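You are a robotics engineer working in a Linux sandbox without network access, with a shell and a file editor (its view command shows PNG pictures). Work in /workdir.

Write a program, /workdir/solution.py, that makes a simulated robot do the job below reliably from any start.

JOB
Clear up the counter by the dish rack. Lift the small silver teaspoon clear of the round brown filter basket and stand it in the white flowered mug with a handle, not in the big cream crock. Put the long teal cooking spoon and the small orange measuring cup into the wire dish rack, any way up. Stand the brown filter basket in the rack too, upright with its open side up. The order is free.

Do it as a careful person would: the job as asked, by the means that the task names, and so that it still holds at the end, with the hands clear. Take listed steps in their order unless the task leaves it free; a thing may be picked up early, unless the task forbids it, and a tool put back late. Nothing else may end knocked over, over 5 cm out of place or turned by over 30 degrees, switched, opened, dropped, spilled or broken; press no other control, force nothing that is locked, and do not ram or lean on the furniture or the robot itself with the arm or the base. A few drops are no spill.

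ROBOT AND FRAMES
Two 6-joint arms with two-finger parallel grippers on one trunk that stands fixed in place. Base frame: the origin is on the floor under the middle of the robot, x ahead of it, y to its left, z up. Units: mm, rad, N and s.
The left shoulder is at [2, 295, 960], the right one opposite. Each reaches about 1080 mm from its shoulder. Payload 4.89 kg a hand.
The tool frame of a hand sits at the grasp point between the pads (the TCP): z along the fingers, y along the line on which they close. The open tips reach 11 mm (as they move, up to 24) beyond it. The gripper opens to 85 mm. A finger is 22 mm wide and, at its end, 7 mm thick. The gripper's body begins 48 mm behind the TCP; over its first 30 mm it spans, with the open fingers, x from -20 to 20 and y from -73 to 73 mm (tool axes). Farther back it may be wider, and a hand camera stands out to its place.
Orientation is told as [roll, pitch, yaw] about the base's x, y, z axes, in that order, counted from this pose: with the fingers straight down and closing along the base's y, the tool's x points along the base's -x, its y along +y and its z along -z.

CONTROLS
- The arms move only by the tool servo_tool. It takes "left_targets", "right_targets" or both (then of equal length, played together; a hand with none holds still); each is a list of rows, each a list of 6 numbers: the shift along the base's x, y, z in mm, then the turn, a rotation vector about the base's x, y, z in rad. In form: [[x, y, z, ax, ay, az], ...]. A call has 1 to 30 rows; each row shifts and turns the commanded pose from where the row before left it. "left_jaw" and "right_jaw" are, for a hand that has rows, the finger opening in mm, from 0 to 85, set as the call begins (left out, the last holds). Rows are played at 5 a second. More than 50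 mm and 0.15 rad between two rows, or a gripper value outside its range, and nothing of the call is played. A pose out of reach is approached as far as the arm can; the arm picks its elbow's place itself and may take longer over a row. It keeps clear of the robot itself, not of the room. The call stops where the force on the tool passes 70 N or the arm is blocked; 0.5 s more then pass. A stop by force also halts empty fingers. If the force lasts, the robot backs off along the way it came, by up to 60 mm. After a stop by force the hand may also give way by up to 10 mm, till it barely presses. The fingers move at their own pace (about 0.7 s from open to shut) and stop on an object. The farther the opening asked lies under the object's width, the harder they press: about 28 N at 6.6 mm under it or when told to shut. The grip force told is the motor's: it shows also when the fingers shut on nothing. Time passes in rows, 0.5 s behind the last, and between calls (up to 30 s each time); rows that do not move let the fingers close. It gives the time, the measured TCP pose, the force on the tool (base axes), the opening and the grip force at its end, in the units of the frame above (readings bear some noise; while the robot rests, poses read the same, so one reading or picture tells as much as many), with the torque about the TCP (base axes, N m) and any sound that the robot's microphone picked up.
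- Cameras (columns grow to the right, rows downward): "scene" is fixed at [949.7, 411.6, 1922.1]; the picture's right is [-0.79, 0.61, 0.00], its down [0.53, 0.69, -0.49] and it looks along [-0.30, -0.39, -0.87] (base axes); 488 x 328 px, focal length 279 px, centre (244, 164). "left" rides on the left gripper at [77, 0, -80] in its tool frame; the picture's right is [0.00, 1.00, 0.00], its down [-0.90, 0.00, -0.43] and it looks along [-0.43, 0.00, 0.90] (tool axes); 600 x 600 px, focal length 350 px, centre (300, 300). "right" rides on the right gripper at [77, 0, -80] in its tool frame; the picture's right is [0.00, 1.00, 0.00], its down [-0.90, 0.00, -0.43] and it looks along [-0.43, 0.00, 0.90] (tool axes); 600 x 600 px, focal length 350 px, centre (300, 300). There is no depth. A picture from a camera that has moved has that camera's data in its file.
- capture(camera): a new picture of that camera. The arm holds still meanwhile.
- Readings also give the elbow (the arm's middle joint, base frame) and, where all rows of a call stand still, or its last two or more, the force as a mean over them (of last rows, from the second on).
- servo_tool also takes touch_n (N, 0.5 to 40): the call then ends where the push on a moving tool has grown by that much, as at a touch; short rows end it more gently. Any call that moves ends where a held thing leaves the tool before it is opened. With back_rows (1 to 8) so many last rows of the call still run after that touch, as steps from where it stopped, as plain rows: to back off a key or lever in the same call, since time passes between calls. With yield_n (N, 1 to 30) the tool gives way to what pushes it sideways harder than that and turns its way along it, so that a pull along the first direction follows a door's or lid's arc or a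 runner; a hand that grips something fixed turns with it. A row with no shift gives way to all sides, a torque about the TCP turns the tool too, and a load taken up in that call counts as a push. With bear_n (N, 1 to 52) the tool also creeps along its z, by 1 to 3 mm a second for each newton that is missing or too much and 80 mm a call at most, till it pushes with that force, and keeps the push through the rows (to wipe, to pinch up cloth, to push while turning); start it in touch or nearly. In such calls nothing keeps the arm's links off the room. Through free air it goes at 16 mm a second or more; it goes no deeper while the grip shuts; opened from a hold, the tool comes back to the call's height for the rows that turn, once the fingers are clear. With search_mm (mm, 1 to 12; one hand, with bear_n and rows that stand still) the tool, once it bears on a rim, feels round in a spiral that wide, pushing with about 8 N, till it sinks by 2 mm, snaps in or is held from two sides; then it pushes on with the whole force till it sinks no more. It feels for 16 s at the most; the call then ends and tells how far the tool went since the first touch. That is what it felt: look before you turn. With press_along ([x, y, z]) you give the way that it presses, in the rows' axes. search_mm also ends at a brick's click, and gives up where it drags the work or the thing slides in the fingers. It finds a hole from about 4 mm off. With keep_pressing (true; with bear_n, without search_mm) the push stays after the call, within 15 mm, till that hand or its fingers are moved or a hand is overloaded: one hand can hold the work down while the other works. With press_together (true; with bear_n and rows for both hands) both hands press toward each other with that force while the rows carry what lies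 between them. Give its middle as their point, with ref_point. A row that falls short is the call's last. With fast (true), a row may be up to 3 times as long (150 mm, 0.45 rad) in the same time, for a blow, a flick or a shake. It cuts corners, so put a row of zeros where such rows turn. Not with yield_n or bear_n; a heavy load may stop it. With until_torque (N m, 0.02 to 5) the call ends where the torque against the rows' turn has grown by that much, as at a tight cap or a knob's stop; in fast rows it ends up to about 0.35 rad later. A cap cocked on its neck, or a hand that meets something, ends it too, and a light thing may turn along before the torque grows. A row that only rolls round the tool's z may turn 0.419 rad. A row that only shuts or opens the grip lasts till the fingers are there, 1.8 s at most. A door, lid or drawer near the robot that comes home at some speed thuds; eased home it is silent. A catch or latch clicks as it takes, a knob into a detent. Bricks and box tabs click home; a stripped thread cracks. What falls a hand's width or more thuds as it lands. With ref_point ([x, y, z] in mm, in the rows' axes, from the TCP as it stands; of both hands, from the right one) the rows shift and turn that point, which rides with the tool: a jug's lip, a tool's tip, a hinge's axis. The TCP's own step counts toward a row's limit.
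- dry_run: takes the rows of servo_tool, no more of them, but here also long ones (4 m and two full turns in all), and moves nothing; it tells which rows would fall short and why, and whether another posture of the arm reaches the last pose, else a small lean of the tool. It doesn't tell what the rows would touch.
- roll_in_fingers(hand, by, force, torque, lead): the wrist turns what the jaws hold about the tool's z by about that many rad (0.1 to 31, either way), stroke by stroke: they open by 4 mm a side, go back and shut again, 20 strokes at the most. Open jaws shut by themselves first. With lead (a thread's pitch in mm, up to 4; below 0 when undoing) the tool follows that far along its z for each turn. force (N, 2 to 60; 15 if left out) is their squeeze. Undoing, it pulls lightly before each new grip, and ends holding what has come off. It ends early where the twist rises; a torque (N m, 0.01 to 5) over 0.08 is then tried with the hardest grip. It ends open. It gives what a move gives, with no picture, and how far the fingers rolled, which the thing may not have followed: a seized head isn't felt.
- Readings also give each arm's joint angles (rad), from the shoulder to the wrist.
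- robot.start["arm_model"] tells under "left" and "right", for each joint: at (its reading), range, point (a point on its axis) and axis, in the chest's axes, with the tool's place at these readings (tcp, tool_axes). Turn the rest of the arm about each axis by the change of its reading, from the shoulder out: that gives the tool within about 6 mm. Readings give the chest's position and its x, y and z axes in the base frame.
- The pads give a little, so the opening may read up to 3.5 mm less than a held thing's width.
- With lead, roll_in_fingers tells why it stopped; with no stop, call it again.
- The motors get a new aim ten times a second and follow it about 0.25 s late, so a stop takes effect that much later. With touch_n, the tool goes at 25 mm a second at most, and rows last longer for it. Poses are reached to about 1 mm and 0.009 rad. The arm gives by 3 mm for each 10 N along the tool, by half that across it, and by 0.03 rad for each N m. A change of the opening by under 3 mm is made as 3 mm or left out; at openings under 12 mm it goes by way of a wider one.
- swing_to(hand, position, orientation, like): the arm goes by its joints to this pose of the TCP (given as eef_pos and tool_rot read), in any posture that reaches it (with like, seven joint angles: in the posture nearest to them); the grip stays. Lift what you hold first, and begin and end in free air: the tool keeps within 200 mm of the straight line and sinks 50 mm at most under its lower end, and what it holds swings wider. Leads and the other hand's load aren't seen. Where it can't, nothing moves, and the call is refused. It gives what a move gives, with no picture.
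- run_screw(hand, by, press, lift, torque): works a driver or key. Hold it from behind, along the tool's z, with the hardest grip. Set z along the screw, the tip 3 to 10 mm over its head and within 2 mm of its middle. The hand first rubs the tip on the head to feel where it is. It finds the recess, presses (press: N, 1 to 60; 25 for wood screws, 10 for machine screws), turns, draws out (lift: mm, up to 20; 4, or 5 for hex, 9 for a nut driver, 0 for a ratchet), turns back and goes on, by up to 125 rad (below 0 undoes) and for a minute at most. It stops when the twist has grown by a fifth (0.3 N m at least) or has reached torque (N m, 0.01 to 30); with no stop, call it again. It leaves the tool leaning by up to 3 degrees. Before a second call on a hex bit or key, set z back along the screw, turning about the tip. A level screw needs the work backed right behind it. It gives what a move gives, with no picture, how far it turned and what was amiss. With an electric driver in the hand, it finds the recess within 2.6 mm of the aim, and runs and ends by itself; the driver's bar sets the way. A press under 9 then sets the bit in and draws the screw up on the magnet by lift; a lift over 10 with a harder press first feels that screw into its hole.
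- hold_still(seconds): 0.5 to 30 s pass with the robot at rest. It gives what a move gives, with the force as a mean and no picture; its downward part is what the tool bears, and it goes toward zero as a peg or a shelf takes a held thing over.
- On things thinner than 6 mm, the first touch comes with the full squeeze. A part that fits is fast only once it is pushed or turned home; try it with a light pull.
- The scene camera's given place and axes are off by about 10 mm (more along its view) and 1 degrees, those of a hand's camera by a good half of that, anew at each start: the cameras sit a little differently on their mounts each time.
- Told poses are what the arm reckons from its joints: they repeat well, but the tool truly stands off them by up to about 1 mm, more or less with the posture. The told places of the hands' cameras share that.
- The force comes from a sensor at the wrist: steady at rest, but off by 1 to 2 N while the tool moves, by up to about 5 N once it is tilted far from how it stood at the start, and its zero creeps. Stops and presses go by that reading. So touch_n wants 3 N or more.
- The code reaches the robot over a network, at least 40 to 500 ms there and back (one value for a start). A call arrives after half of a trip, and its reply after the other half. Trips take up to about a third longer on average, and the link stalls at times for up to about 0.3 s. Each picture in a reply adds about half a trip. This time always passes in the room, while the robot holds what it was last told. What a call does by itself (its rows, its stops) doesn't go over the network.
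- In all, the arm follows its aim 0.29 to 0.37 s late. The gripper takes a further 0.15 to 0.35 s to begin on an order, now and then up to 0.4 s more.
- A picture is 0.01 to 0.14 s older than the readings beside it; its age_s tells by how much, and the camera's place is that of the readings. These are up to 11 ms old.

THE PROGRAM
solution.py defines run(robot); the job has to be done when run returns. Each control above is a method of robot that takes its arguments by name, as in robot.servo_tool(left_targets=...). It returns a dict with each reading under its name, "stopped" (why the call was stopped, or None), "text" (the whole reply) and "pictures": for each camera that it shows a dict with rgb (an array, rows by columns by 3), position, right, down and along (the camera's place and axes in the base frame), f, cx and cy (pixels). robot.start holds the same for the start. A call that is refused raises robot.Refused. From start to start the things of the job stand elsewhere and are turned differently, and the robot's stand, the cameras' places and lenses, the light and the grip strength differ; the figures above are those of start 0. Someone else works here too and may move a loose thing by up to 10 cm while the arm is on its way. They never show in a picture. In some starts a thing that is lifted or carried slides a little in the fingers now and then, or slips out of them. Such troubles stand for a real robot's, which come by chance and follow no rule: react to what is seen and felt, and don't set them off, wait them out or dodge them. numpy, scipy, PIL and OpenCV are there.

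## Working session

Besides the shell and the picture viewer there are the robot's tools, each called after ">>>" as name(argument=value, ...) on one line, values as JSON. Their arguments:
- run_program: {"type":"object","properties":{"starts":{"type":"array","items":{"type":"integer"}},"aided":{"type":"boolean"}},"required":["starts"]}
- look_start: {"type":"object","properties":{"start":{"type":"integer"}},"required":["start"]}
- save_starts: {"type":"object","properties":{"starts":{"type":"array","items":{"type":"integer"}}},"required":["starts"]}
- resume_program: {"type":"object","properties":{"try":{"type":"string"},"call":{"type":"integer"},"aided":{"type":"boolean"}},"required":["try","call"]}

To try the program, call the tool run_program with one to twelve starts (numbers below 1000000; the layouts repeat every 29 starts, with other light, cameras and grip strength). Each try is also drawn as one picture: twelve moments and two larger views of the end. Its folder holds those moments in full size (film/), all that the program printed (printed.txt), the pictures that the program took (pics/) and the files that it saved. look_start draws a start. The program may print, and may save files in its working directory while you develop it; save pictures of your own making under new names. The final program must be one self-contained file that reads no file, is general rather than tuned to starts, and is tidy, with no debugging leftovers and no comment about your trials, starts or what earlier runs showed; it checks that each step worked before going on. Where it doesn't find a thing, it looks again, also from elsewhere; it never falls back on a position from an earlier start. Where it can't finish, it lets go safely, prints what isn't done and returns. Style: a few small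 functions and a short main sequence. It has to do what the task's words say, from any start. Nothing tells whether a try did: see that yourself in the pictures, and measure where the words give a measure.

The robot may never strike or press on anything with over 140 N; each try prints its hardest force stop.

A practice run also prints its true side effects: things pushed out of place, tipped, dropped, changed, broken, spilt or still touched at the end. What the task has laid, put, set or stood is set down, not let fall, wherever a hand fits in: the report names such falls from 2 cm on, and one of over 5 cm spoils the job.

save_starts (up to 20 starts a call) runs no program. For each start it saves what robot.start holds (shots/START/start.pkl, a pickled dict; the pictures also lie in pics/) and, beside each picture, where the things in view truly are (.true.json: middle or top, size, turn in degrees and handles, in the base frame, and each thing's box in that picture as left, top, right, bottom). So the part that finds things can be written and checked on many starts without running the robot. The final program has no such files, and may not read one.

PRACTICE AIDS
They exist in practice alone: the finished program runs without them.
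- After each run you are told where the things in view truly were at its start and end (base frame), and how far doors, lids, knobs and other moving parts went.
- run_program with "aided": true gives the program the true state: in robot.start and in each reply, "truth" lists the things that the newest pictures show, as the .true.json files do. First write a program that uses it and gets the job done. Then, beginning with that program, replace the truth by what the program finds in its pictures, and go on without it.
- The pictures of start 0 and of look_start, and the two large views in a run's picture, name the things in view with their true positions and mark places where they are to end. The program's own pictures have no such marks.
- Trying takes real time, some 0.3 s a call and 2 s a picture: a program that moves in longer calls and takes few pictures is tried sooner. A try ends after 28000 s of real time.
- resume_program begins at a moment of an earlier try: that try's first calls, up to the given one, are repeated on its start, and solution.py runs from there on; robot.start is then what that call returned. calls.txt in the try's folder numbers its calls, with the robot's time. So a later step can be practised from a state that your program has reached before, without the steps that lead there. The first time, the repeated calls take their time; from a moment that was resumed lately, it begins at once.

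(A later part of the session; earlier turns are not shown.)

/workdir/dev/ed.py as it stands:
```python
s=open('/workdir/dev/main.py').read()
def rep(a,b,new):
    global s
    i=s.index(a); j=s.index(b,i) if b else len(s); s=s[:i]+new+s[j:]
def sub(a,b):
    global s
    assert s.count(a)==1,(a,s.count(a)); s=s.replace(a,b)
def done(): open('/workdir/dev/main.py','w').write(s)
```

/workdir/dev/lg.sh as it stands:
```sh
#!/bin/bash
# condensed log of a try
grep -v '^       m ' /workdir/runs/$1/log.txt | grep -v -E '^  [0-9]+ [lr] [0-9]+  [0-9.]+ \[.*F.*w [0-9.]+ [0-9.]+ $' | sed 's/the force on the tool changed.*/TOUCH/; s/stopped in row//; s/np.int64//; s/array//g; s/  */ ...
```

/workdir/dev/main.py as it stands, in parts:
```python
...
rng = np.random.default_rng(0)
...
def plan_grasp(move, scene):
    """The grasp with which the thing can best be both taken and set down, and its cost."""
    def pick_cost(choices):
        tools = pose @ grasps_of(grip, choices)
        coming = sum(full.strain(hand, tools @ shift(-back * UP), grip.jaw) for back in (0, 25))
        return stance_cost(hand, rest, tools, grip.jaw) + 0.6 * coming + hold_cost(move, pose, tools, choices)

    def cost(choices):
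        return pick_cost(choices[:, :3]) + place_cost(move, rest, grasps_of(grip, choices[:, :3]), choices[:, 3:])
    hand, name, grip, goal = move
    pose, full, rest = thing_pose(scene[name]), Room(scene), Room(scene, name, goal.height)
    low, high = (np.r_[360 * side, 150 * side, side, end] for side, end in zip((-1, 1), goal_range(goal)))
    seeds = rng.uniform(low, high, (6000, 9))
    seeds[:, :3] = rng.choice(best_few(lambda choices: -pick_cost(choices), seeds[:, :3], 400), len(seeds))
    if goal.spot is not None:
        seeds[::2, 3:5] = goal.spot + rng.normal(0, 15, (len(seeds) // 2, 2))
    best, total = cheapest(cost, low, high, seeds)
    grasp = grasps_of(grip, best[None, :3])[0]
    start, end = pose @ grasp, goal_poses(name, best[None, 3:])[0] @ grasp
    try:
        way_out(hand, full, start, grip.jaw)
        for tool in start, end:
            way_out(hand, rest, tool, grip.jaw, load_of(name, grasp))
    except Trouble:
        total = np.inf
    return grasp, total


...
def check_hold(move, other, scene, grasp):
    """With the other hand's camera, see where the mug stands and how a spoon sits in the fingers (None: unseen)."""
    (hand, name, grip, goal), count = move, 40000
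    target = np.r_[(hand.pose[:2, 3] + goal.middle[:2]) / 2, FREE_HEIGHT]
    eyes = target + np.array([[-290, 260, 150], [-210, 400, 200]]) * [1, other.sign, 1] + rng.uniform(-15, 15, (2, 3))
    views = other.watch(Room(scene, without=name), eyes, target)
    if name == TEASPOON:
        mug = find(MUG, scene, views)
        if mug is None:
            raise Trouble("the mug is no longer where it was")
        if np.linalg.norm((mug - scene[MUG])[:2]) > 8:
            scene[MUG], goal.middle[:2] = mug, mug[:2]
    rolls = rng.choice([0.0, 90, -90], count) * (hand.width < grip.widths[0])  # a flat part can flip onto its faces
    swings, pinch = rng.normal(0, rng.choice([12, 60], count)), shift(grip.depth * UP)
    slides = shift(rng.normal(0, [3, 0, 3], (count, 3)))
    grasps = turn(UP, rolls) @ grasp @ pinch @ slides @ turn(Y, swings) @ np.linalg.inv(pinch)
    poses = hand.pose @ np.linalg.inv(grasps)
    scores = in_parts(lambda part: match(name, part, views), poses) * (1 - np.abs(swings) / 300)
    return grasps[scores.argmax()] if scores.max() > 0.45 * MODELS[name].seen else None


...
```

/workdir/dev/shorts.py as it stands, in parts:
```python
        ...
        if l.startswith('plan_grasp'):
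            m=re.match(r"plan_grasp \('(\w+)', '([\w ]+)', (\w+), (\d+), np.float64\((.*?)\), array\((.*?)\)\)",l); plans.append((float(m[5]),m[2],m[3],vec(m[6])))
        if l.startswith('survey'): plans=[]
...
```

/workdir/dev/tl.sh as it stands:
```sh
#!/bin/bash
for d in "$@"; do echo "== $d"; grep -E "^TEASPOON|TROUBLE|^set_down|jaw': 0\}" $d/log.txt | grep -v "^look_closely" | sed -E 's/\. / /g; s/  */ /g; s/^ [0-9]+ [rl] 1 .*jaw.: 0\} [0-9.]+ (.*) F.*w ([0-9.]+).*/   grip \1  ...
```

```bash
cd /workdir && cp dev/main.py solution.py; for s in 289 290 213 304 280 288; do echo "== $s"; dev/lg.sh 049_start$s | sed 's/np.float64//g' | grep -E "^ teaspoon|plan_grasp|plan_place|TROUBLE|BELIEF|left the|check_hold|put_back" | grep -v "^hover" | sed -E "s/'teaspoon', //; s/[()']//g; s/ t [0-9.]+$//; s/left hand: //" | cut -c1-130 | head -$([ $s = 280 -o $s = 288 ] && echo 16 || echo 12); done
```

```text
== 289
 teaspoon [ 809. -141.4 969.2 91.1 89.7 180. ] 0.35 true [810.0, -141.0, 969.0] yaw 180.0 tilt 0
plan_grasp right, True, 26, 27.0, [806.2, -76.9, 981.4, -7.4, -7.6, 90.6]
BELIEF 25.0
plan_place [ 674.4 -405.7 1041.1 -9.6 -38.2 -11.7]
check_hold moved, 21.0, w, 14.5, [ 645.4, -401.1, 1120.2],  true [644.0, -400.0, 1123.0] yaw 79.0 tilt 50
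plan_place [ 666.9 -397.4 1036. 6.7 -60.6 8.7]
check_hold moved, 1.0, w, 14.5, [ 660.6, -400.2, 1105.6],  true [658.0, -400.0, 1109.0] yaw 98.0 tilt 71
plan_place [ 666.1 -402.3 1037.4 -12.7 -60.9 -9.4]
 teaspoon [ 667.4 -402.1 963.1 -9.3 25.4 -171.7] 0.28 true [665.0, -403.0, 964.0] yaw 91.0 tilt 63
== 290
 teaspoon [ 861.2 -140.2 968.3 89.3 91.6 180. ] 0.36 true [860.0, -141.0, 969.0] yaw 180.0 tilt 0
plan_grasp right, True, 26, 32.0, [859.9, -75.7, 978.3, -7.1, -9.7, 89. ]
BELIEF 25.0
plan_place [ 832.5 -381.4 1038. -13.6 -39.7 -15.5]
check_hold moved, 22.0, w, 14.3, [ 801.1, -374.8, 1118.5],  true [797.0, -374.0, 1122.0] yaw 81.0 tilt 49
plan_place [ 825.3 -376.9 1036.3 -9.2 -66. -5.5]
check_hold moved, 1.0, w, 14.3, [ 819.2, -378.4, 1105.1],  true [815.0, -378.0, 1108.0] yaw 93.0 tilt 73
plan_place [ 822.7 -370.2 1037.4 13.8 -65.7 15.1]
 teaspoon [ 823.1 -372.1 962.9 19.8 27.4 -8.6] 0.37 true [822.0, -374.0, 964.0] yaw 113.0 tilt 63
== 213
 teaspoon [ 858.3 -141.5 968.3 90. 90.2 180. ] 0.37 true [860.0, -141.0, 969.0] yaw 180.0 tilt 0
plan_grasp right, True, 26, 30.0, [856.4, -77. , 979.9, -7.5, -9.2, 89.5]
BELIEF 25.0
plan_place [ 770.3 -450. 1038.7 -8.6 -39.5 -8.4]
check_hold moved, 4.0, w, 14.3, [ 759.2, -452.9, 1104.5],  true [755.0, -450.0, 1109.0] yaw 77.0 tilt 70
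plan_place [ 764.2 -448.8 1042.8 -9.1 -43.2 -8.3]
 teaspoon [ 762.5 -451.4 962.8 -8.7 27.3 8.4] 0.24 true [761.0, -452.0, 964.0] yaw 97.0 tilt 63
== 304
 teaspoon [860.7 -90.4 970.9 90.5 90.3 180. ] 0.36 true [860.0, -92.0, 969.0] yaw 180.0 tilt 0
plan_grasp right, True, 26, 42.0, [857.5, -26.9, 982.4, -2.3, -12.3, 90.3]
BELIEF 40.0
plan_place [ 772. -392.3 1042.3 -7.1 -29.6 -7.7]
check_hold moved, 38.0, w, 14.4, [ 726.5, -387.6, 1132.3],  true [724.0, -388.0, 1134.0] yaw 93.0 tilt 37
plan_place [ 762.4 -392. 1037.3 -13.8 -67.9 -8.5]
check_hold moved, 4.0, w, 2.4, [ 755. , -394.5, 1102.7],  true [753.0, -396.0, 1103.0] yaw 170.0 tilt 87
plan_place [ 762.4 -397.9 1042.6 0.8 -68.5 -4.3]
 teaspoon [ 762.5 -391.4 972.5 -11. 22.2 -92.4] 0.16 true [761.0, -394.0, 969.0] yaw 179.0 tilt 94
== 280
 teaspoon [ 909.5 -141.4 968.5 89.7 90.9 180. ] 0.36 true [910.0, -142.0, 969.0] yaw 180.0 tilt 0
plan_grasp right, True, 26, 58.0, [906.7, -78.4, 979. , 0.1, -15.5, 89.9]
BELIEF -40.0
plan_place TROUBLE there is no room to set it down
put_back
 teaspoon [ 907.8 -142.8 970.1 90.1 90.6 180. ] 0.38 true [910.0, -141.0, 969.0] yaw -180.0 tilt 0
plan_grasp right, True, 26, 56.0, [904.4, -79.6, 981. , -0.6, -15.3, 90.2]
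BELIEF -40.0
plan_place TROUBLE there is no room to set it down
put_back
 teaspoon [ 907.5 -142.2 969.5 90.5 90. 180. ] 0.39 true [909.0, -141.0, 969.0] yaw -180.0 tilt 0
plan_grasp right, True, 26, 55.0, [903.8, -79.2, 981.1, -0.2, -15.1, 90.4]
BELIEF -40.0
plan_place TROUBLE there is no room to set it down
put_back
 teaspoon [ 908.8 -139.7 968.3 89.3 91.5 180. ] 0.39 true [909.0, -140.0, 969.0] yaw 180.0 tilt 0
== 288
 teaspoon [ 809.8 -141.5 967.7 89.5 90.4 180. ] 0.34 true [810.0, -141.0, 969.0] yaw 180.0 tilt 0
plan_grasp right, True, 26, 25.0, [809. , -74.9, 978.6, -17.8, -6.7, 88.4]
BELIEF -40.0
plan_place TROUBLE there is no room to set it down
put_back
 teaspoon [ 809.6 -141.7 967.6 90.6 90.5 180. ] 0.32 true [810.0, -142.0, 969.0] yaw -180.0 tilt 0
plan_grasp right, True, 26, 24.0, [807.6, -75.1, 978.5, -17.7, -6.6, 89.6]
BELIEF -40.0
plan_place TROUBLE there is no room to set it down
put_back
 teaspoon [ 809.5 -139.3 967.2 89.9 91.5 180. ] 0.36 true [809.0, -139.0, 969.0] yaw -179.0 tilt 0
plan_grasp right, True, 26, 24.0, [808.4, -73. , 977. , -16.3, -5.9, 89.2]
BELIEF -40.0
plan_place TROUBLE there is no room to set it down
put_back
 teaspoon [ 809.9 -136.5 967.5 89.7 91. 180. ] 0.36 true [810.0, -136.0, 969.0] yaw -180.0 tilt 0
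```

```bash
cd /workdir && cat > /tmp/e.py <<'E'
exec(open('/workdir/dev/ed.py').read())
sub("    (hand, name, grip, goal), count = move, 40000\n","    hand, name, grip, goal = move\n")
sub("    rolls = rng.choice([0.0, 90, -90], count)","    count = 40000\n    rolls = rng.choice([0.0, 90, -90], count)")
done()
E
python /tmp/e.py && cp dev/main.py solution.py && cp dev/main.py dev/main_v14.py && awk 'length>120' solution.py | wc -l && python - <<'E'
import ast,re
src=open('/workdir/solution.py').read(); t=ast.parse(src)
names=[n.name for n in ast.walk(t) if isinstance(n,(ast.FunctionDef,ast.ClassDef))]+[x.id for n in t.body if isinstance(n,ast.Assign) for tg in n.targets for x in ast.walk(tg) if isinstance(x,ast.Name)]
print("unused:",[n for n in names if len(re.findall(r'\b'+n+r'\b',src))<2], "| open/truth:", re.findall(r'open\(|truth|pickle',src))
E
sed -n '/^def check_hold/,/^def put_back/p' solution.py
```

```text
0
unused: ['run'] | open/truth: []
def check_hold(move, other, scene, grasp):
    """With the other hand's camera, see where the mug stands and how a spoon sits in the fingers (None: unseen)."""
    hand, name, grip, goal = move
    target = np.r_[(hand.pose[:2, 3] + goal.middle[:2]) / 2, FREE_HEIGHT]
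    eyes = target + np.array([[-290, 260, 150], [-210, 400, 200]]) * [1, other.sign, 1] + rng.uniform(-15, 15, (2, 3))
    views = other.watch(Room(scene, without=name), eyes, target)
    if name == TEASPOON:
        mug = find(MUG, scene, views)
        if mug is None:
            raise Trouble("the mug is no longer where it was")
        if np.linalg.norm((mug - scene[MUG])[:2]) > 8:
            scene[MUG], goal.middle[:2] = mug, mug[:2]
    count = 40000
    rolls = rng.choice([0.0, 90, -90], count) * (hand.width < grip.widths[0])  # a flat part can flip onto its faces
    swings, pinch = rng.normal(0, rng.choice([12, 60], count)), shift(grip.depth * UP)
    slides = shift(rng.normal(0, [3, 0, 3], (count, 3)))
    grasps = turn(UP, rolls) @ grasp @ pinch @ slides @ turn(Y, swings) @ np.linalg.inv(pinch)
    poses = hand.pose @ np.linalg.inv(grasps)
    scores = in_parts(lambda part: match(name, part, views), poses) * (1 - np.abs(swings) / 300)
    return grasps[scores.argmax()] if scores.max() > 0.45 * MODELS[name].seen else None


def hover(move, other, scene, grasp):
    """Hold a spoon over its place until it is seen to sit in the fingers as reckoned; gives that grasp."""
    hand, name = move.hand, move.name
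    for _ in range(5):
        room = Room(scene, name)
        hand.travel(room, way_out(hand, room, plan_place(move, room, grasp), move.grip.jaw, hand.load)[-1])
        seen = check_hold(move, other, scene, grasp)
        if seen is not None:
            moved = np.linalg.norm((np.linalg.inv(seen) - np.linalg.inv(grasp))[:3, 3])
            grasp, hand.load = seen, load_of(name, seen)
            if moved < 15:
                return grasp
    raise Trouble("it is not seen to sit still in the fingers")


def set_down(move, room, grasp):
    """Lower the held thing until it rests at its goal and let go, unless it meets something too early."""
    hand, jaw, place = move.hand, move.grip.jaw, plan_place(move, room, grasp)
    if not move.goal.height:  # it comes in low, so that it can't fall far
        place = shift(-30 * UP) @ place
    route = way_out(hand, room, place, jaw, hand.load)
    rests = hand.enter(room, route) and hand.feel(place, beyond=40) < 25
    if rests:
        hand.let_go(jaw)
    hand.move(*[pose for pose in route[1:-1] if pose[2, 3] > hand.pose[2, 3]], route[-1], step=20)
    return rests


def put_back(hand, jaw):
```

>>> run_program(starts=[295,296,297,298,299,309,310,311,312,313])

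```text
start 295: the program ran to its end; ended at 1271 s after 405 calls; force stops 0; side effects: none; picture: runs/050_start295/film.png
truly, at the start (base frame, mm): teaspoon middle [860.0, -92.0, 969.0], turned 180.0 degrees; mug middle [820.0, -292.0, 948.0], turned 156.0 degrees; cooking spoon middle [695.0, 147.0, 911.0], turned -177.0 degrees; dish rack top [905.0, 185.0, 911.0], turned 180.0 degrees; coffee filter basket middle [860.0, -90.0, 933.0], turned 180.0 degrees; quarter cup measure middle [696.0, -287.0, 918.0], turned -127.0 degrees
truly, at the end (base frame, mm): teaspoon middle [834.0, -294.0, 962.0], turned 43.0 degrees; mug middle [820.0, -292.0, 948.0], turned 156.0 degrees; cooking spoon middle [891.0, 252.0, 919.0], turned -84.0 degrees; dish rack top [905.0, 185.0, 911.0], turned 180.0 degrees; coffee filter basket middle [826.0, 125.0, 945.0], turned 154.0 degrees; quarter cup measure middle [908.0, 170.0, 930.0], turned -124.0 degrees; peppercorns jar middle [665.0, -570.0, 943.0], turned -150.0 degrees
truly, parts that move: glass cupboard left door turns from 0 (shut) to 95 (open) degrees: 0 at the start, 0 to 0 on the way, 0 at the end
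teaspoon: it slipped out of the fingers
teaspoon: no hand can get at it
teaspoon: no hand can get at it
teaspoon: no hand can get at it
teaspoon: the teaspoon was not found
teaspoon: the teaspoon was not found
not done: teaspoon

start 296: the program ran to its end; ended at 617 s after 207 calls; force stops 0; side effects: none; picture: runs/050_start296/film.png
truly, at the start (base frame, mm): teaspoon middle [860.0, -91.0, 969.0], turned 180.0 degrees; mug middle [767.0, -328.0, 948.0], turned -111.0 degrees; cooking spoon middle [695.0, 147.0, 911.0], turned -177.0 degrees; dish rack top [905.0, 185.0, 911.0], turned 180.0 degrees; coffee filter basket middle [860.0, -90.0, 933.0], turned 180.0 degrees; quarter cup measure middle [762.0, -127.0, 918.0], turned 28.0 degrees
truly, at the end (base frame, mm): teaspoon middle [789.0, -316.0, 965.0], turned 69.0 degrees; mug middle [767.0, -328.0, 948.0], turned -111.0 degrees; cooking spoon middle [893.0, 252.0, 919.0], turned -83.0 degrees; dish rack top [905.0, 185.0, 911.0], turned -180.0 degrees; coffee filter basket middle [831.0, 128.0, 945.0], turned 176.0 degrees; quarter cup measure middle [903.0, 175.0, 930.0], turned 48.0 degrees; peppercorns jar middle [665.0, -570.0, 943.0], turned -150.0 degrees
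truly, parts that move: glass cupboard left door turns from 0 (shut) to 95 (open) degrees: 0 at the start, 0 to 0 on the way, 0 at the end
done

start 297: the program ran to its end; ended at 610 s after 207 calls; force stops 0; side effects: none; picture: runs/050_start297/film.png
truly, at the start (base frame, mm): teaspoon middle [860.0, -142.0, 969.0], turned 180.0 degrees; mug middle [748.0, -425.0, 948.0], turned 171.0 degrees; cooking spoon middle [695.0, 97.0, 911.0], turned -177.0 degrees; dish rack top [905.0, 135.0, 911.0], turned 180.0 degrees; coffee filter basket middle [860.0, -140.0, 933.0], turned 180.0 degrees; quarter cup measure middle [737.0, -239.0, 918.0], turned 96.0 degrees
truly, at the end (base frame, mm): teaspoon middle [782.0, -432.0, 965.0], turned 72.0 degrees; mug middle [748.0, -425.0, 948.0], turned 171.0 degrees; cooking spoon middle [894.0, 206.0, 919.0], turned -83.0 degrees; dish rack top [905.0, 135.0, 911.0], turned 180.0 degrees; coffee filter basket middle [832.0, 75.0, 945.0], turned 152.0 degrees; quarter cup measure middle [917.0, 121.0, 930.0], turned 99.0 degrees
truly, parts that move: glass cupboard left door turns from 0 (shut) to 95 (open) degrees: 0 at the start, 0 to 0 on the way, 0 at the end
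done

start 298: the program ran to its end; ended at 671 s after 207 calls; force stops 0; side effects: none; picture: runs/050_start298/film.png
truly, at the start (base frame, mm): teaspoon middle [810.0, -141.0, 969.0], turned 180.0 degrees; mug middle [790.0, -328.0, 948.0], turned -54.0 degrees; cooking spoon middle [645.0, 97.0, 911.0], turned -177.0 degrees; dish rack top [855.0, 135.0, 911.0], turned 180.0 degrees; coffee filter basket middle [810.0, -140.0, 933.0], turned 180.0 degrees; quarter cup measure middle [604.0, -165.0, 918.0], turned -161.0 degrees; glass cupboard left door middle [838.0, -326.0, 1459.0], turned to 0.0 degrees (shut 0.0, open 95.0)
truly, at the end (base frame, mm): teaspoon middle [795.0, -315.0, 965.0], turned 81.0 degrees; mug middle [790.0, -328.0, 948.0], turned -54.0 degrees; cooking spoon middle [839.0, 200.0, 919.0], turned -83.0 degrees; dish rack top [855.0, 135.0, 911.0], turned 180.0 degrees; coffee filter basket middle [774.0, 73.0, 945.0], turned 139.0 degrees; quarter cup measure middle [865.0, 122.0, 930.0], turned -144.0 degrees; glass cupboard left door middle [838.0, -326.0, 1459.0], turned to 0.0 degrees (shut 0.0, open 95.0); peppercorns jar middle [615.0, -620.0, 943.0], turned -150.0 degrees
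truly, parts that move: glass cupboard left door turns from 0 (shut) to 95 (open) degrees: 0 at the start, 0 to 0 on the way, 0 at the end; towel drawer slides from 0 (shut) to 402 (open) mm: -0 at the start, -0 to -0 on the way, -0 at the end
done

start 299: the program ran to its end; ended at 1840 s after 537 calls; force stops 0; side effects: none; picture: runs/050_start299/film.png
truly, at the start (base frame, mm): teaspoon middle [910.0, -192.0, 969.0], turned 180.0 degrees; mug middle [890.0, -415.0, 948.0], turned 107.0 degrees; cooking spoon middle [745.0, 47.0, 911.0], turned -177.0 degrees; dish rack top [955.0, 85.0, 911.0], turned 180.0 degrees; coffee filter basket middle [910.0, -190.0, 933.0], turned 180.0 degrees; quarter cup measure middle [719.0, -271.0, 918.0], turned 127.0 degrees
truly, at the end (base frame, mm): teaspoon middle [912.0, -428.0, 966.0], turned 122.0 degrees; mug middle [890.0, -415.0, 948.0], turned 107.0 degrees; cooking spoon middle [944.0, 159.0, 919.0], turned -86.0 degrees; dish rack top [955.0, 85.0, 911.0], turned 180.0 degrees; coffee filter basket middle [917.0, 28.0, 945.0], turned 70.0 degrees; quarter cup measure middle [974.0, 84.0, 930.0], turned 156.0 degrees
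truly, parts that move: glass cupboard left door turns from 0 (shut) to 95 (open) degrees: 0 at the start, 0 to 0 on the way, 0 at the end; towel drawer slides from 0 (shut) to 402 (open) mm: -0 at the start, -0 to -0 on the way, -0 at the end
cooking spoon: it slipped out of the fingers
filter basket: it slipped out of the fingers
filter basket: there is no free way
filter basket: no hand can get at it
filter basket: no hand can get at it
filter basket: no hand can get at it
filter basket: no hand can get at it
filter basket: there is no free way
teaspoon: no hand can get at it
teaspoon: no hand can get at it
teaspoon: the fingers did not get hold of it
done

start 309: the program ran to its end; ended at 840 s after 269 calls; force stops 0; side effects: none; picture: runs/050_start309/film.png
truly, at the start (base frame, mm): teaspoon middle [910.0, -141.0, 969.0], turned 180.0 degrees; mug middle [821.0, -362.0, 948.0], turned 139.0 degrees; cooking spoon middle [745.0, 97.0, 911.0], turned -177.0 degrees; dish rack top [955.0, 135.0, 911.0], turned 180.0 degrees; coffee filter basket middle [910.0, -140.0, 933.0], turned 180.0 degrees; quarter cup measure middle [698.0, -309.0, 918.0], turned -28.0 degrees
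truly, at the end (base frame, mm): teaspoon middle [855.0, -381.0, 970.0], turned 179.0 degrees; mug middle [821.0, -362.0, 948.0], turned 139.0 degrees; cooking spoon middle [938.0, 199.0, 919.0], turned -83.0 degrees; dish rack top [955.0, 135.0, 911.0], turned 180.0 degrees; coffee filter basket middle [878.0, 74.0, 945.0], turned 154.0 degrees; quarter cup measure middle [954.0, 123.0, 930.0], turned 11.0 degrees
truly, parts that move: glass cupboard left door turns from 0 (shut) to 95 (open) degrees: 0 at the start, 0 to 0 on the way, 0 at the end; towel drawer slides from 0 (shut) to 402 (open) mm: -0 at the start, -0 to -0 on the way, -0 at the end
cooking spoon: it slipped out of the fingers
cooking spoon: it slipped out of the fingers
done

start 310: the program ran to its end; ended at 794 s after 259 calls; force stops 0; side effects: none; picture: runs/050_start310/film.png
truly, at the start (base frame, mm): teaspoon middle [860.0, -92.0, 969.0], turned 180.0 degrees; mug middle [728.0, -336.0, 948.0], turned 18.0 degrees; cooking spoon middle [695.0, 147.0, 911.0], turned -177.0 degrees; dish rack top [905.0, 185.0, 911.0], turned 180.0 degrees; coffee filter basket middle [860.0, -90.0, 933.0], turned 180.0 degrees; quarter cup measure middle [717.0, -116.0, 918.0], turned 146.0 degrees
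truly, at the end (base frame, mm): teaspoon middle [726.0, -342.0, 965.0], turned 91.0 degrees; mug middle [728.0, -336.0, 948.0], turned 18.0 degrees; cooking spoon middle [890.0, 252.0, 919.0], turned -83.0 degrees; dish rack top [905.0, 185.0, 911.0], turned 180.0 degrees; coffee filter basket middle [827.0, 126.0, 945.0], turned 163.0 degrees; quarter cup measure middle [905.0, 172.0, 930.0], turned -173.0 degrees; peppercorns jar middle [665.0, -570.0, 943.0], turned -150.0 degrees
truly, parts that move: glass cupboard left door turns from 0 (shut) to 95 (open) degrees: 0 at the start, 0 to 0 on the way, 0 at the end
cooking spoon: it slipped out of the fingers
filter basket: it is no longer where it was
done

start 311: the program ran to its end; ended at 603 s after 207 calls; force stops 0; side effects: none; picture: runs/050_start311/film.png
truly, at the start (base frame, mm): teaspoon middle [860.0, -192.0, 969.0], turned 180.0 degrees; mug middle [785.0, -376.0, 948.0], turned 2.0 degrees; cooking spoon middle [695.0, 47.0, 911.0], turned -177.0 degrees; dish rack top [905.0, 85.0, 911.0], turned 180.0 degrees; coffee filter basket middle [860.0, -190.0, 933.0], turned 180.0 degrees; quarter cup measure middle [668.0, -242.0, 918.0], turned 117.0 degrees
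truly, at the end (base frame, mm): teaspoon middle [782.0, -380.0, 966.0], turned 60.0 degrees; mug middle [785.0, -376.0, 948.0], turned 2.0 degrees; cooking spoon middle [892.0, 150.0, 919.0], turned -84.0 degrees; dish rack top [905.0, 85.0, 911.0], turned 180.0 degrees; coffee filter basket middle [830.0, 26.0, 945.0], turned 172.0 degrees; quarter cup measure middle [916.0, 74.0, 930.0], turned 180.0 degrees
truly, parts that move: glass cupboard left door turns from 0 (shut) to 95 (open) degrees: 0 at the start, 0 to 0 on the way, 0 at the end
done

start 312: the program ran to its end; ended at 668 s after 227 calls; force stops 0; side effects: none; picture: runs/050_start312/film.png
truly, at the start (base frame, mm): teaspoon middle [810.0, -141.0, 969.0], turned 180.0 degrees; mug middle [644.0, -427.0, 948.0], turned 87.0 degrees; cooking spoon middle [645.0, 97.0, 911.0], turned -177.0 degrees; dish rack top [855.0, 135.0, 911.0], turned 180.0 degrees; coffee filter basket middle [810.0, -140.0, 933.0], turned 180.0 degrees; quarter cup measure middle [600.0, -174.0, 918.0], turned 155.0 degrees
truly, at the end (base frame, mm): teaspoon middle [656.0, -441.0, 964.0], turned 101.0 degrees; mug middle [644.0, -427.0, 948.0], turned 87.0 degrees; cooking spoon middle [841.0, 198.0, 919.0], turned -83.0 degrees; coffee filter basket middle [775.0, 75.0, 945.0], turned 171.0 degrees; quarter cup measure middle [864.0, 125.0, 930.0], turned -137.0 degrees; glass cupboard left door middle [838.0, -326.0, 1459.0], turned to 0.0 degrees (shut 0.0, open 95.0); peppercorns jar middle [615.0, -620.0, 943.0], turned -150.0 degrees
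truly, parts that move: glass cupboard left door turns from 0 (shut) to 95 (open) degrees: 0 at the start, 0 to 0 on the way, 0 at the end; towel drawer slides from 0 (shut) to 402 (open) mm: -0 at the start, -0 to -0 on the way, -0 at the end
measuring cup: it is no longer where it was
done

start 313: the program ran to its end; ended at 688 s after 227 calls; force stops 0; side effects: none; picture: runs/050_start313/film.png
truly, at the start (base frame, mm): teaspoon middle [860.0, -91.0, 969.0], turned 180.0 degrees; mug middle [787.0, -336.0, 948.0], turned 53.0 degrees; cooking spoon middle [695.0, 147.0, 911.0], turned -177.0 degrees; dish rack top [905.0, 185.0, 911.0], turned 180.0 degrees; coffee filter basket middle [860.0, -90.0, 933.0], turned 180.0 degrees; quarter cup measure middle [704.0, -127.0, 918.0], turned -78.0 degrees
truly, at the end (base frame, mm): teaspoon middle [790.0, -355.0, 965.0], turned 74.0 degrees; mug middle [787.0, -336.0, 948.0], turned 53.0 degrees; cooking spoon middle [895.0, 254.0, 919.0], turned -83.0 degrees; dish rack top [905.0, 185.0, 911.0], turned 180.0 degrees; coffee filter basket middle [829.0, 127.0, 945.0], turned 161.0 degrees; quarter cup measure middle [907.0, 174.0, 930.0], turned -64.0 degrees; peppercorns jar middle [665.0, -570.0, 943.0], turned -150.0 degrees
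truly, parts that move: glass cupboard left door turns from 0 (shut) to 95 (open) degrees: 0 at the start, 0 to 0 on the way, 0 at the end; towel drawer slides from 0 (shut) to 402 (open) mm: -0 at the start, -0 to -0 on the way, -0 at the end
measuring cup: it is no longer where it was
done
```

```bash
cd /workdir; cmp solution.py dev/main.py && echo same; ls runs/050_start295 runs/050_start299; cat runs/050_start295/printed.txt; echo ----; cat runs/050_start299/printed.txt; wc solution.py
```

```text
same
runs/050_start295:
calls.txt
film
film.png
pics
printed.txt
solution.py

runs/050_start299:
calls.txt
film
film.png
pics
printed.txt
solution.py
teaspoon: it slipped out of the fingers
teaspoon: no hand can get at it
teaspoon: no hand can get at it
teaspoon: no hand can get at it
teaspoon: the teaspoon was not found
teaspoon: the teaspoon was not found
not done: teaspoon
----
cooking spoon: it slipped out of the fingers
filter basket: it slipped out of the fingers
filter basket: there is no free way
filter basket: no hand can get at it
filter basket: no hand can get at it
filter basket: no hand can get at it
filter basket: no hand can get at it
filter basket: there is no free way
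teaspoon: no hand can get at it
teaspoon: no hand can get at it
teaspoon: the fingers did not get hold of it
done
  955  6484 48625 solution.py
```

View /workdir/runs/050_start295/film.png

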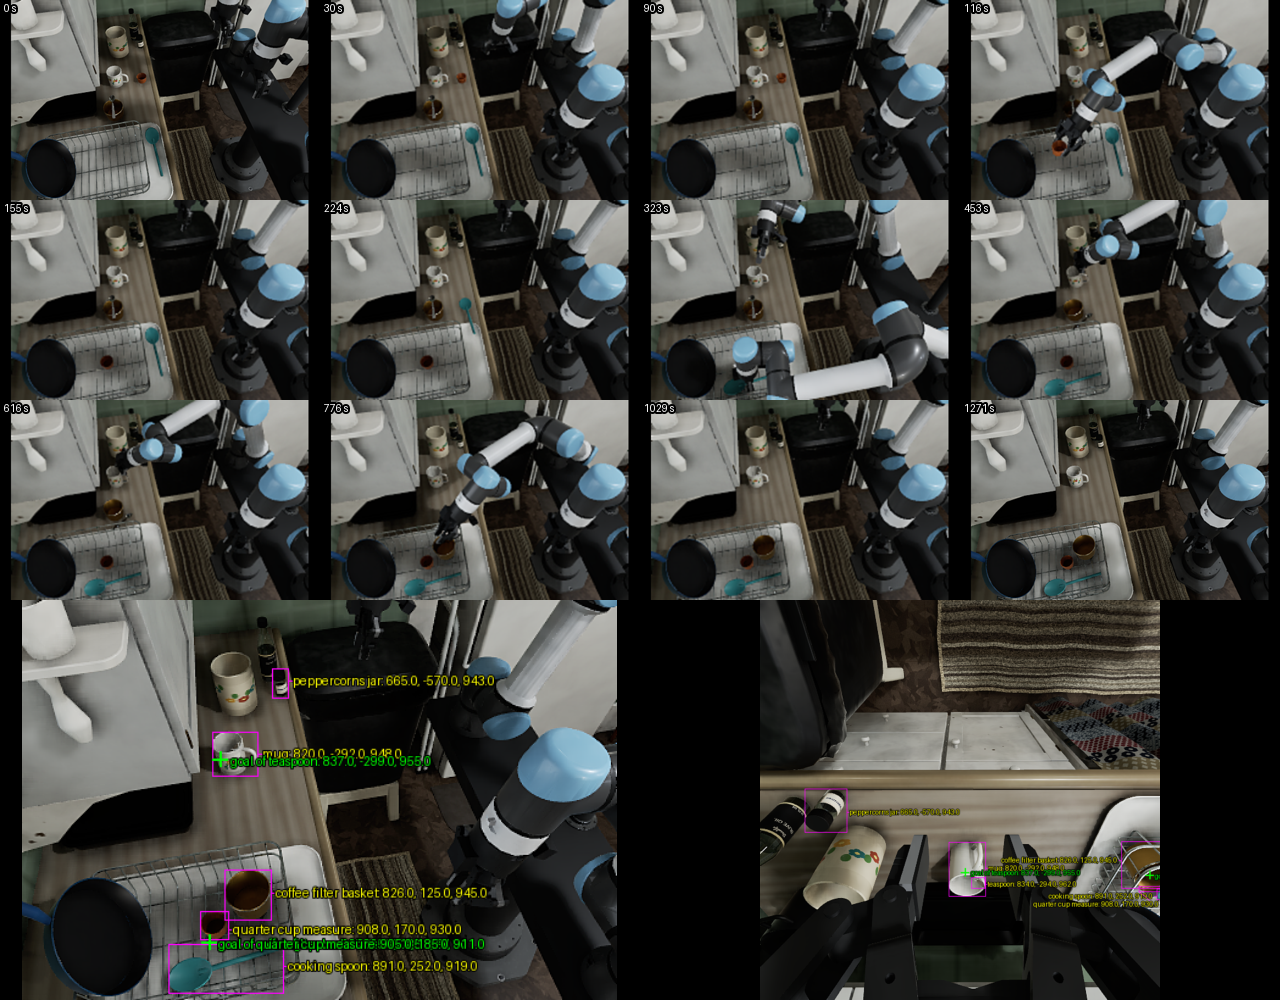

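View /workdir/runs/050_start299/film.png

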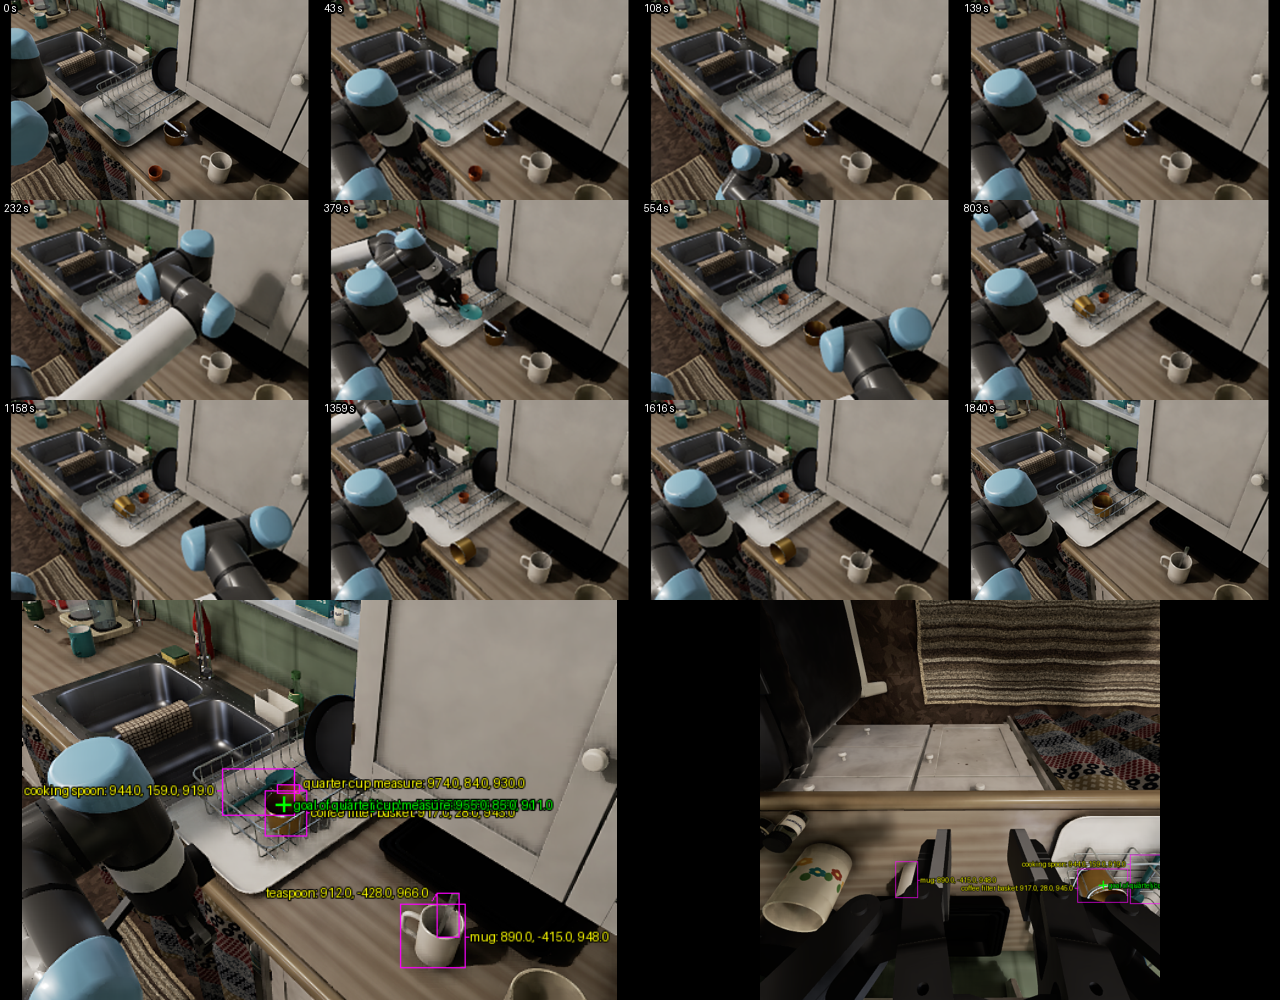

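```bash
cd /workdir; ls runs/050_start295/film runs/050_start299/film; ls runs/050_start295/pics | grep png | tr '\n' ' '; echo; cut -c1-200 runs/050_start295/calls.txt | sed -n 1,400p | awk 'NR>90' | head -190
```

```text
runs/050_start295/film:
00_0s.png
01_30s.png
02_90s.png
03_116s.png
04_155s.png
05_224s.png
06_323s.png
07_453s.png
08_616s.png
09_776s.png
10_1029s.png
11_1271s.png

runs/050_start299/film:
00_0s.png
01_43s.png
02_108s.png
03_139s.png
04_232s.png
05_379s.png
06_554s.png
07_803s.png
08_1158s.png
09_1359s.png
10_1616s.png
11_1840s.png
000_left.png 000_right.png 000_scene.png 002_left.png 004_left.png 007_left.png 009_left.png 011_left.png 014_left.png 018_right.png 020_right.png 023_right.png 025_right.png 027_right.png 030_right.png 034_left.png 036_left.png 038_left.png 042_right.png 044_right.png 047_right.png 054_right.png 071_left.png 073_left.png 075_left.png 079_right.png 081_right.png 083_right.png 090_left.png 106_left.png 108_left.png 110_left.png 114_right.png 116_right.png 118_right.png 124_left.png 132_right.png 135_right.png 145_left.png 147_left.png 150_left.png 153_right.png 155_right.png 157_right.png 163_right.png 171_left.png 173_left.png 175_left.png 178_right.png 180_right.png 182_right.png 186_right.png 188_right.png 190_right.png 194_left.png 196_left.png 198_left.png 201_right.png 203_right.png 205_right.png 209_right.png 211_right.png 213_right.png 217_left.png 219_left.png 221_left.png 224_right.png 226_right.png 228_right.png 232_right.png 234_right.png 236_right.png 240_left.png 242_left.png 244_left.png 247_right.png 249_right.png 251_right.png 255_right.png 257_right.png 259_right.png 265_right.png 278_left.png 280_left.png 282_left.png 285_right.png 287_right.png 289_right.png 293_right.png 295_right.png 297_right.png 303_right.png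 310_left.png 312_left.png 322_left.png 324_left.png 326_left.png 329_right.png 331_right.png 333_right.png 337_right.png 339_right.png 341_right.png 344_left.png 346_left.png 348_left.png 351_right.png 353_right.png 355_right.png 358_right.png 360_right.png 362_right.png 366_left.png 368_left.png 370_left.png 373_right.png 375_right.png 377_right.png 381_right.png 383_right.png 385_right.png 388_left.png 390_left.png 392_left.png 395_right.png 397_right.png 399_right.png 402_right.png 404_right.png 406_right.png 410_left.png 412_left.png 414_left.png 417_right.png 419_right.png 421_right.png 424_right.png 426_right.png 428_right.png 432_left.png 434_left.png 436_left.png 439_right.png 441_right.png 443_right.png 446_right.png 448_right.png 450_right.png 
91 236.8 s servo_tool
92 236.9 s capture
93 238.8 s servo_tool
94 239.0 s capture
95 240.9 s servo_tool
96 241.0 s capture
97 243.5 s servo_tool
98 274.4 s servo_tool
99 278.2 s servo_tool
100 282.9 s servo_tool
101 282.9 s capture
102 288.2 s servo_tool
103 289.1 s servo_tool
104 290.4 s servo_tool
105 294.7 s servo_tool
106 300.1 s servo_tool
107 303.4 s servo_tool
108 303.5 s capture
109 305.4 s servo_tool
110 305.5 s capture
111 309.9 s servo_tool
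112 318.8 s servo_tool
113 322.8 s servo_tool
114 324.2 s servo_tool
115 327.5 s servo_tool
116 331.2 s servo_tool
117 334.3 s servo_tool
118 337.0 s servo_tool
119 337.1 s capture
120 339.7 s servo_tool
121 339.8 s capture
122 342.6 s servo_tool
123 342.7 s capture
124 345.6 s servo_tool
125 348.4 s servo_tool
126 348.4 s capture
127 350.4 s servo_tool
128 350.4 s capture
129 352.4 s servo_tool
130 352.4 s capture
131 355.0 s servo_tool
132 385.6 s servo_tool
133 390.0 s servo_tool
134 392.9 s servo_tool
135 393.0 s capture
136 398.2 s servo_tool
137 399.1 s servo_tool
138 400.4 s servo_tool
139 403.5 s servo_tool
140 407.4 s servo_tool
141 410.1 s servo_tool
142 410.2 s capture
143 411.9 s servo_tool
144 412.0 s capture
145 413.9 s servo_tool
146 414.0 s capture
147 417.0 s servo_tool
148 419.7 s servo_tool
149 419.7 s capture
150 421.7 s servo_tool
151 421.8 s capture
152 423.7 s servo_tool
153 423.9 s capture
154 426.4 s servo_tool
155 452.6 s servo_tool
156 452.7 s capture
157 454.9 s servo_tool
158 454.9 s capture
159 457.1 s servo_tool
160 457.1 s capture
161 460.5 s servo_tool
162 493.2 s servo_tool
163 493.3 s capture
164 495.0 s servo_tool
165 495.1 s capture
166 497.1 s servo_tool
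167 497.1 s capture
168 500.1 s servo_tool
169 502.8 s servo_tool
170 502.9 s capture
171 504.8 s servo_tool
172 504.9 s capture
173 506.8 s servo_tool
174 506.9 s capture
175 509.4 s servo_tool
176 535.0 s servo_tool
177 535.1 s capture
178 537.2 s servo_tool
179 537.3 s capture
180 539.4 s servo_tool
181 539.5 s capture
182 542.6 s servo_tool
183 575.3 s servo_tool
184 575.4 s capture
185 577.1 s servo_tool
186 577.2 s capture
187 579.2 s servo_tool
188 579.2 s capture
189 582.2 s servo_tool
190 584.9 s servo_tool
191 584.9 s capture
192 586.9 s servo_tool
193 586.9 s capture
194 588.9 s servo_tool
195 589.0 s capture
196 591.6 s servo_tool
197 615.7 s servo_tool
198 615.8 s capture
199 618.1 s servo_tool
200 618.2 s capture
201 620.5 s servo_tool
202 620.5 s capture
203 623.7 s servo_tool
204 656.4 s servo_tool
205 656.5 s capture
206 658.2 s servo_tool
207 658.3 s capture
208 660.2 s servo_tool
209 660.4 s capture
210 663.3 s servo_tool
211 666.0 s servo_tool
212 666.1 s capture
213 668.1 s servo_tool
214 668.1 s capture
215 670.1 s servo_tool
216 670.1 s capture
217 672.8 s servo_tool
218 697.7 s servo_tool
219 697.8 s capture
220 699.9 s servo_tool
221 700.0 s capture
222 702.2 s servo_tool
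223 702.3 s capture
224 705.6 s servo_tool
225 736.9 s servo_tool
226 740.9 s servo_tool
227 744.2 s servo_tool
228 744.3 s capture
229 749.8 s servo_tool
230 750.6 s servo_tool
231 752.2 s servo_tool
232 755.5 s servo_tool
233 761.8 s servo_tool
234 767.4 s servo_tool
235 772.5 s servo_tool
236 774.0 s servo_tool
237 776.5 s servo_tool
238 781.0 s servo_tool
239 783.9 s servo_tool
240 783.9 s capture
241 786.6 s servo_tool
242 786.6 s capture
243 789.5 s servo_tool
244 789.6 s capture
245 792.5 s servo_tool
246 795.2 s servo_tool
247 795.3 s capture
248 797.3 s servo_tool
249 797.3 s capture
250 799.3 s servo_tool
251 799.3 s capture
252 801.9 s servo_tool
253 828.1 s servo_tool
254 828.1 s capture
255 830.3 s servo_tool
256 830.4 s capture
257 832.7 s servo_tool
258 832.7 s capture
259 835.9 s servo_tool
260 867.2 s servo_tool
261 870.9 s servo_tool
262 876.1 s servo_tool
263 876.2 s capture
264 880.6 s servo_tool
265 881.5 s servo_tool
266 883.0 s servo_tool
267 887.3 s servo_tool
268 896.7 s servo_tool
269 900.2 s servo_tool
270 900.3 s capture
271 902.5 s servo_tool
272 902.5 s capture
273 910.1 s servo_tool
274 914.6 s servo_tool
275 920.2 s servo_tool
276 921.5 s servo_tool
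277 924.1 s servo_tool
278 927.4 s servo_tool
279 931.7 s servo_tool
280 934.4 s servo_tool
```

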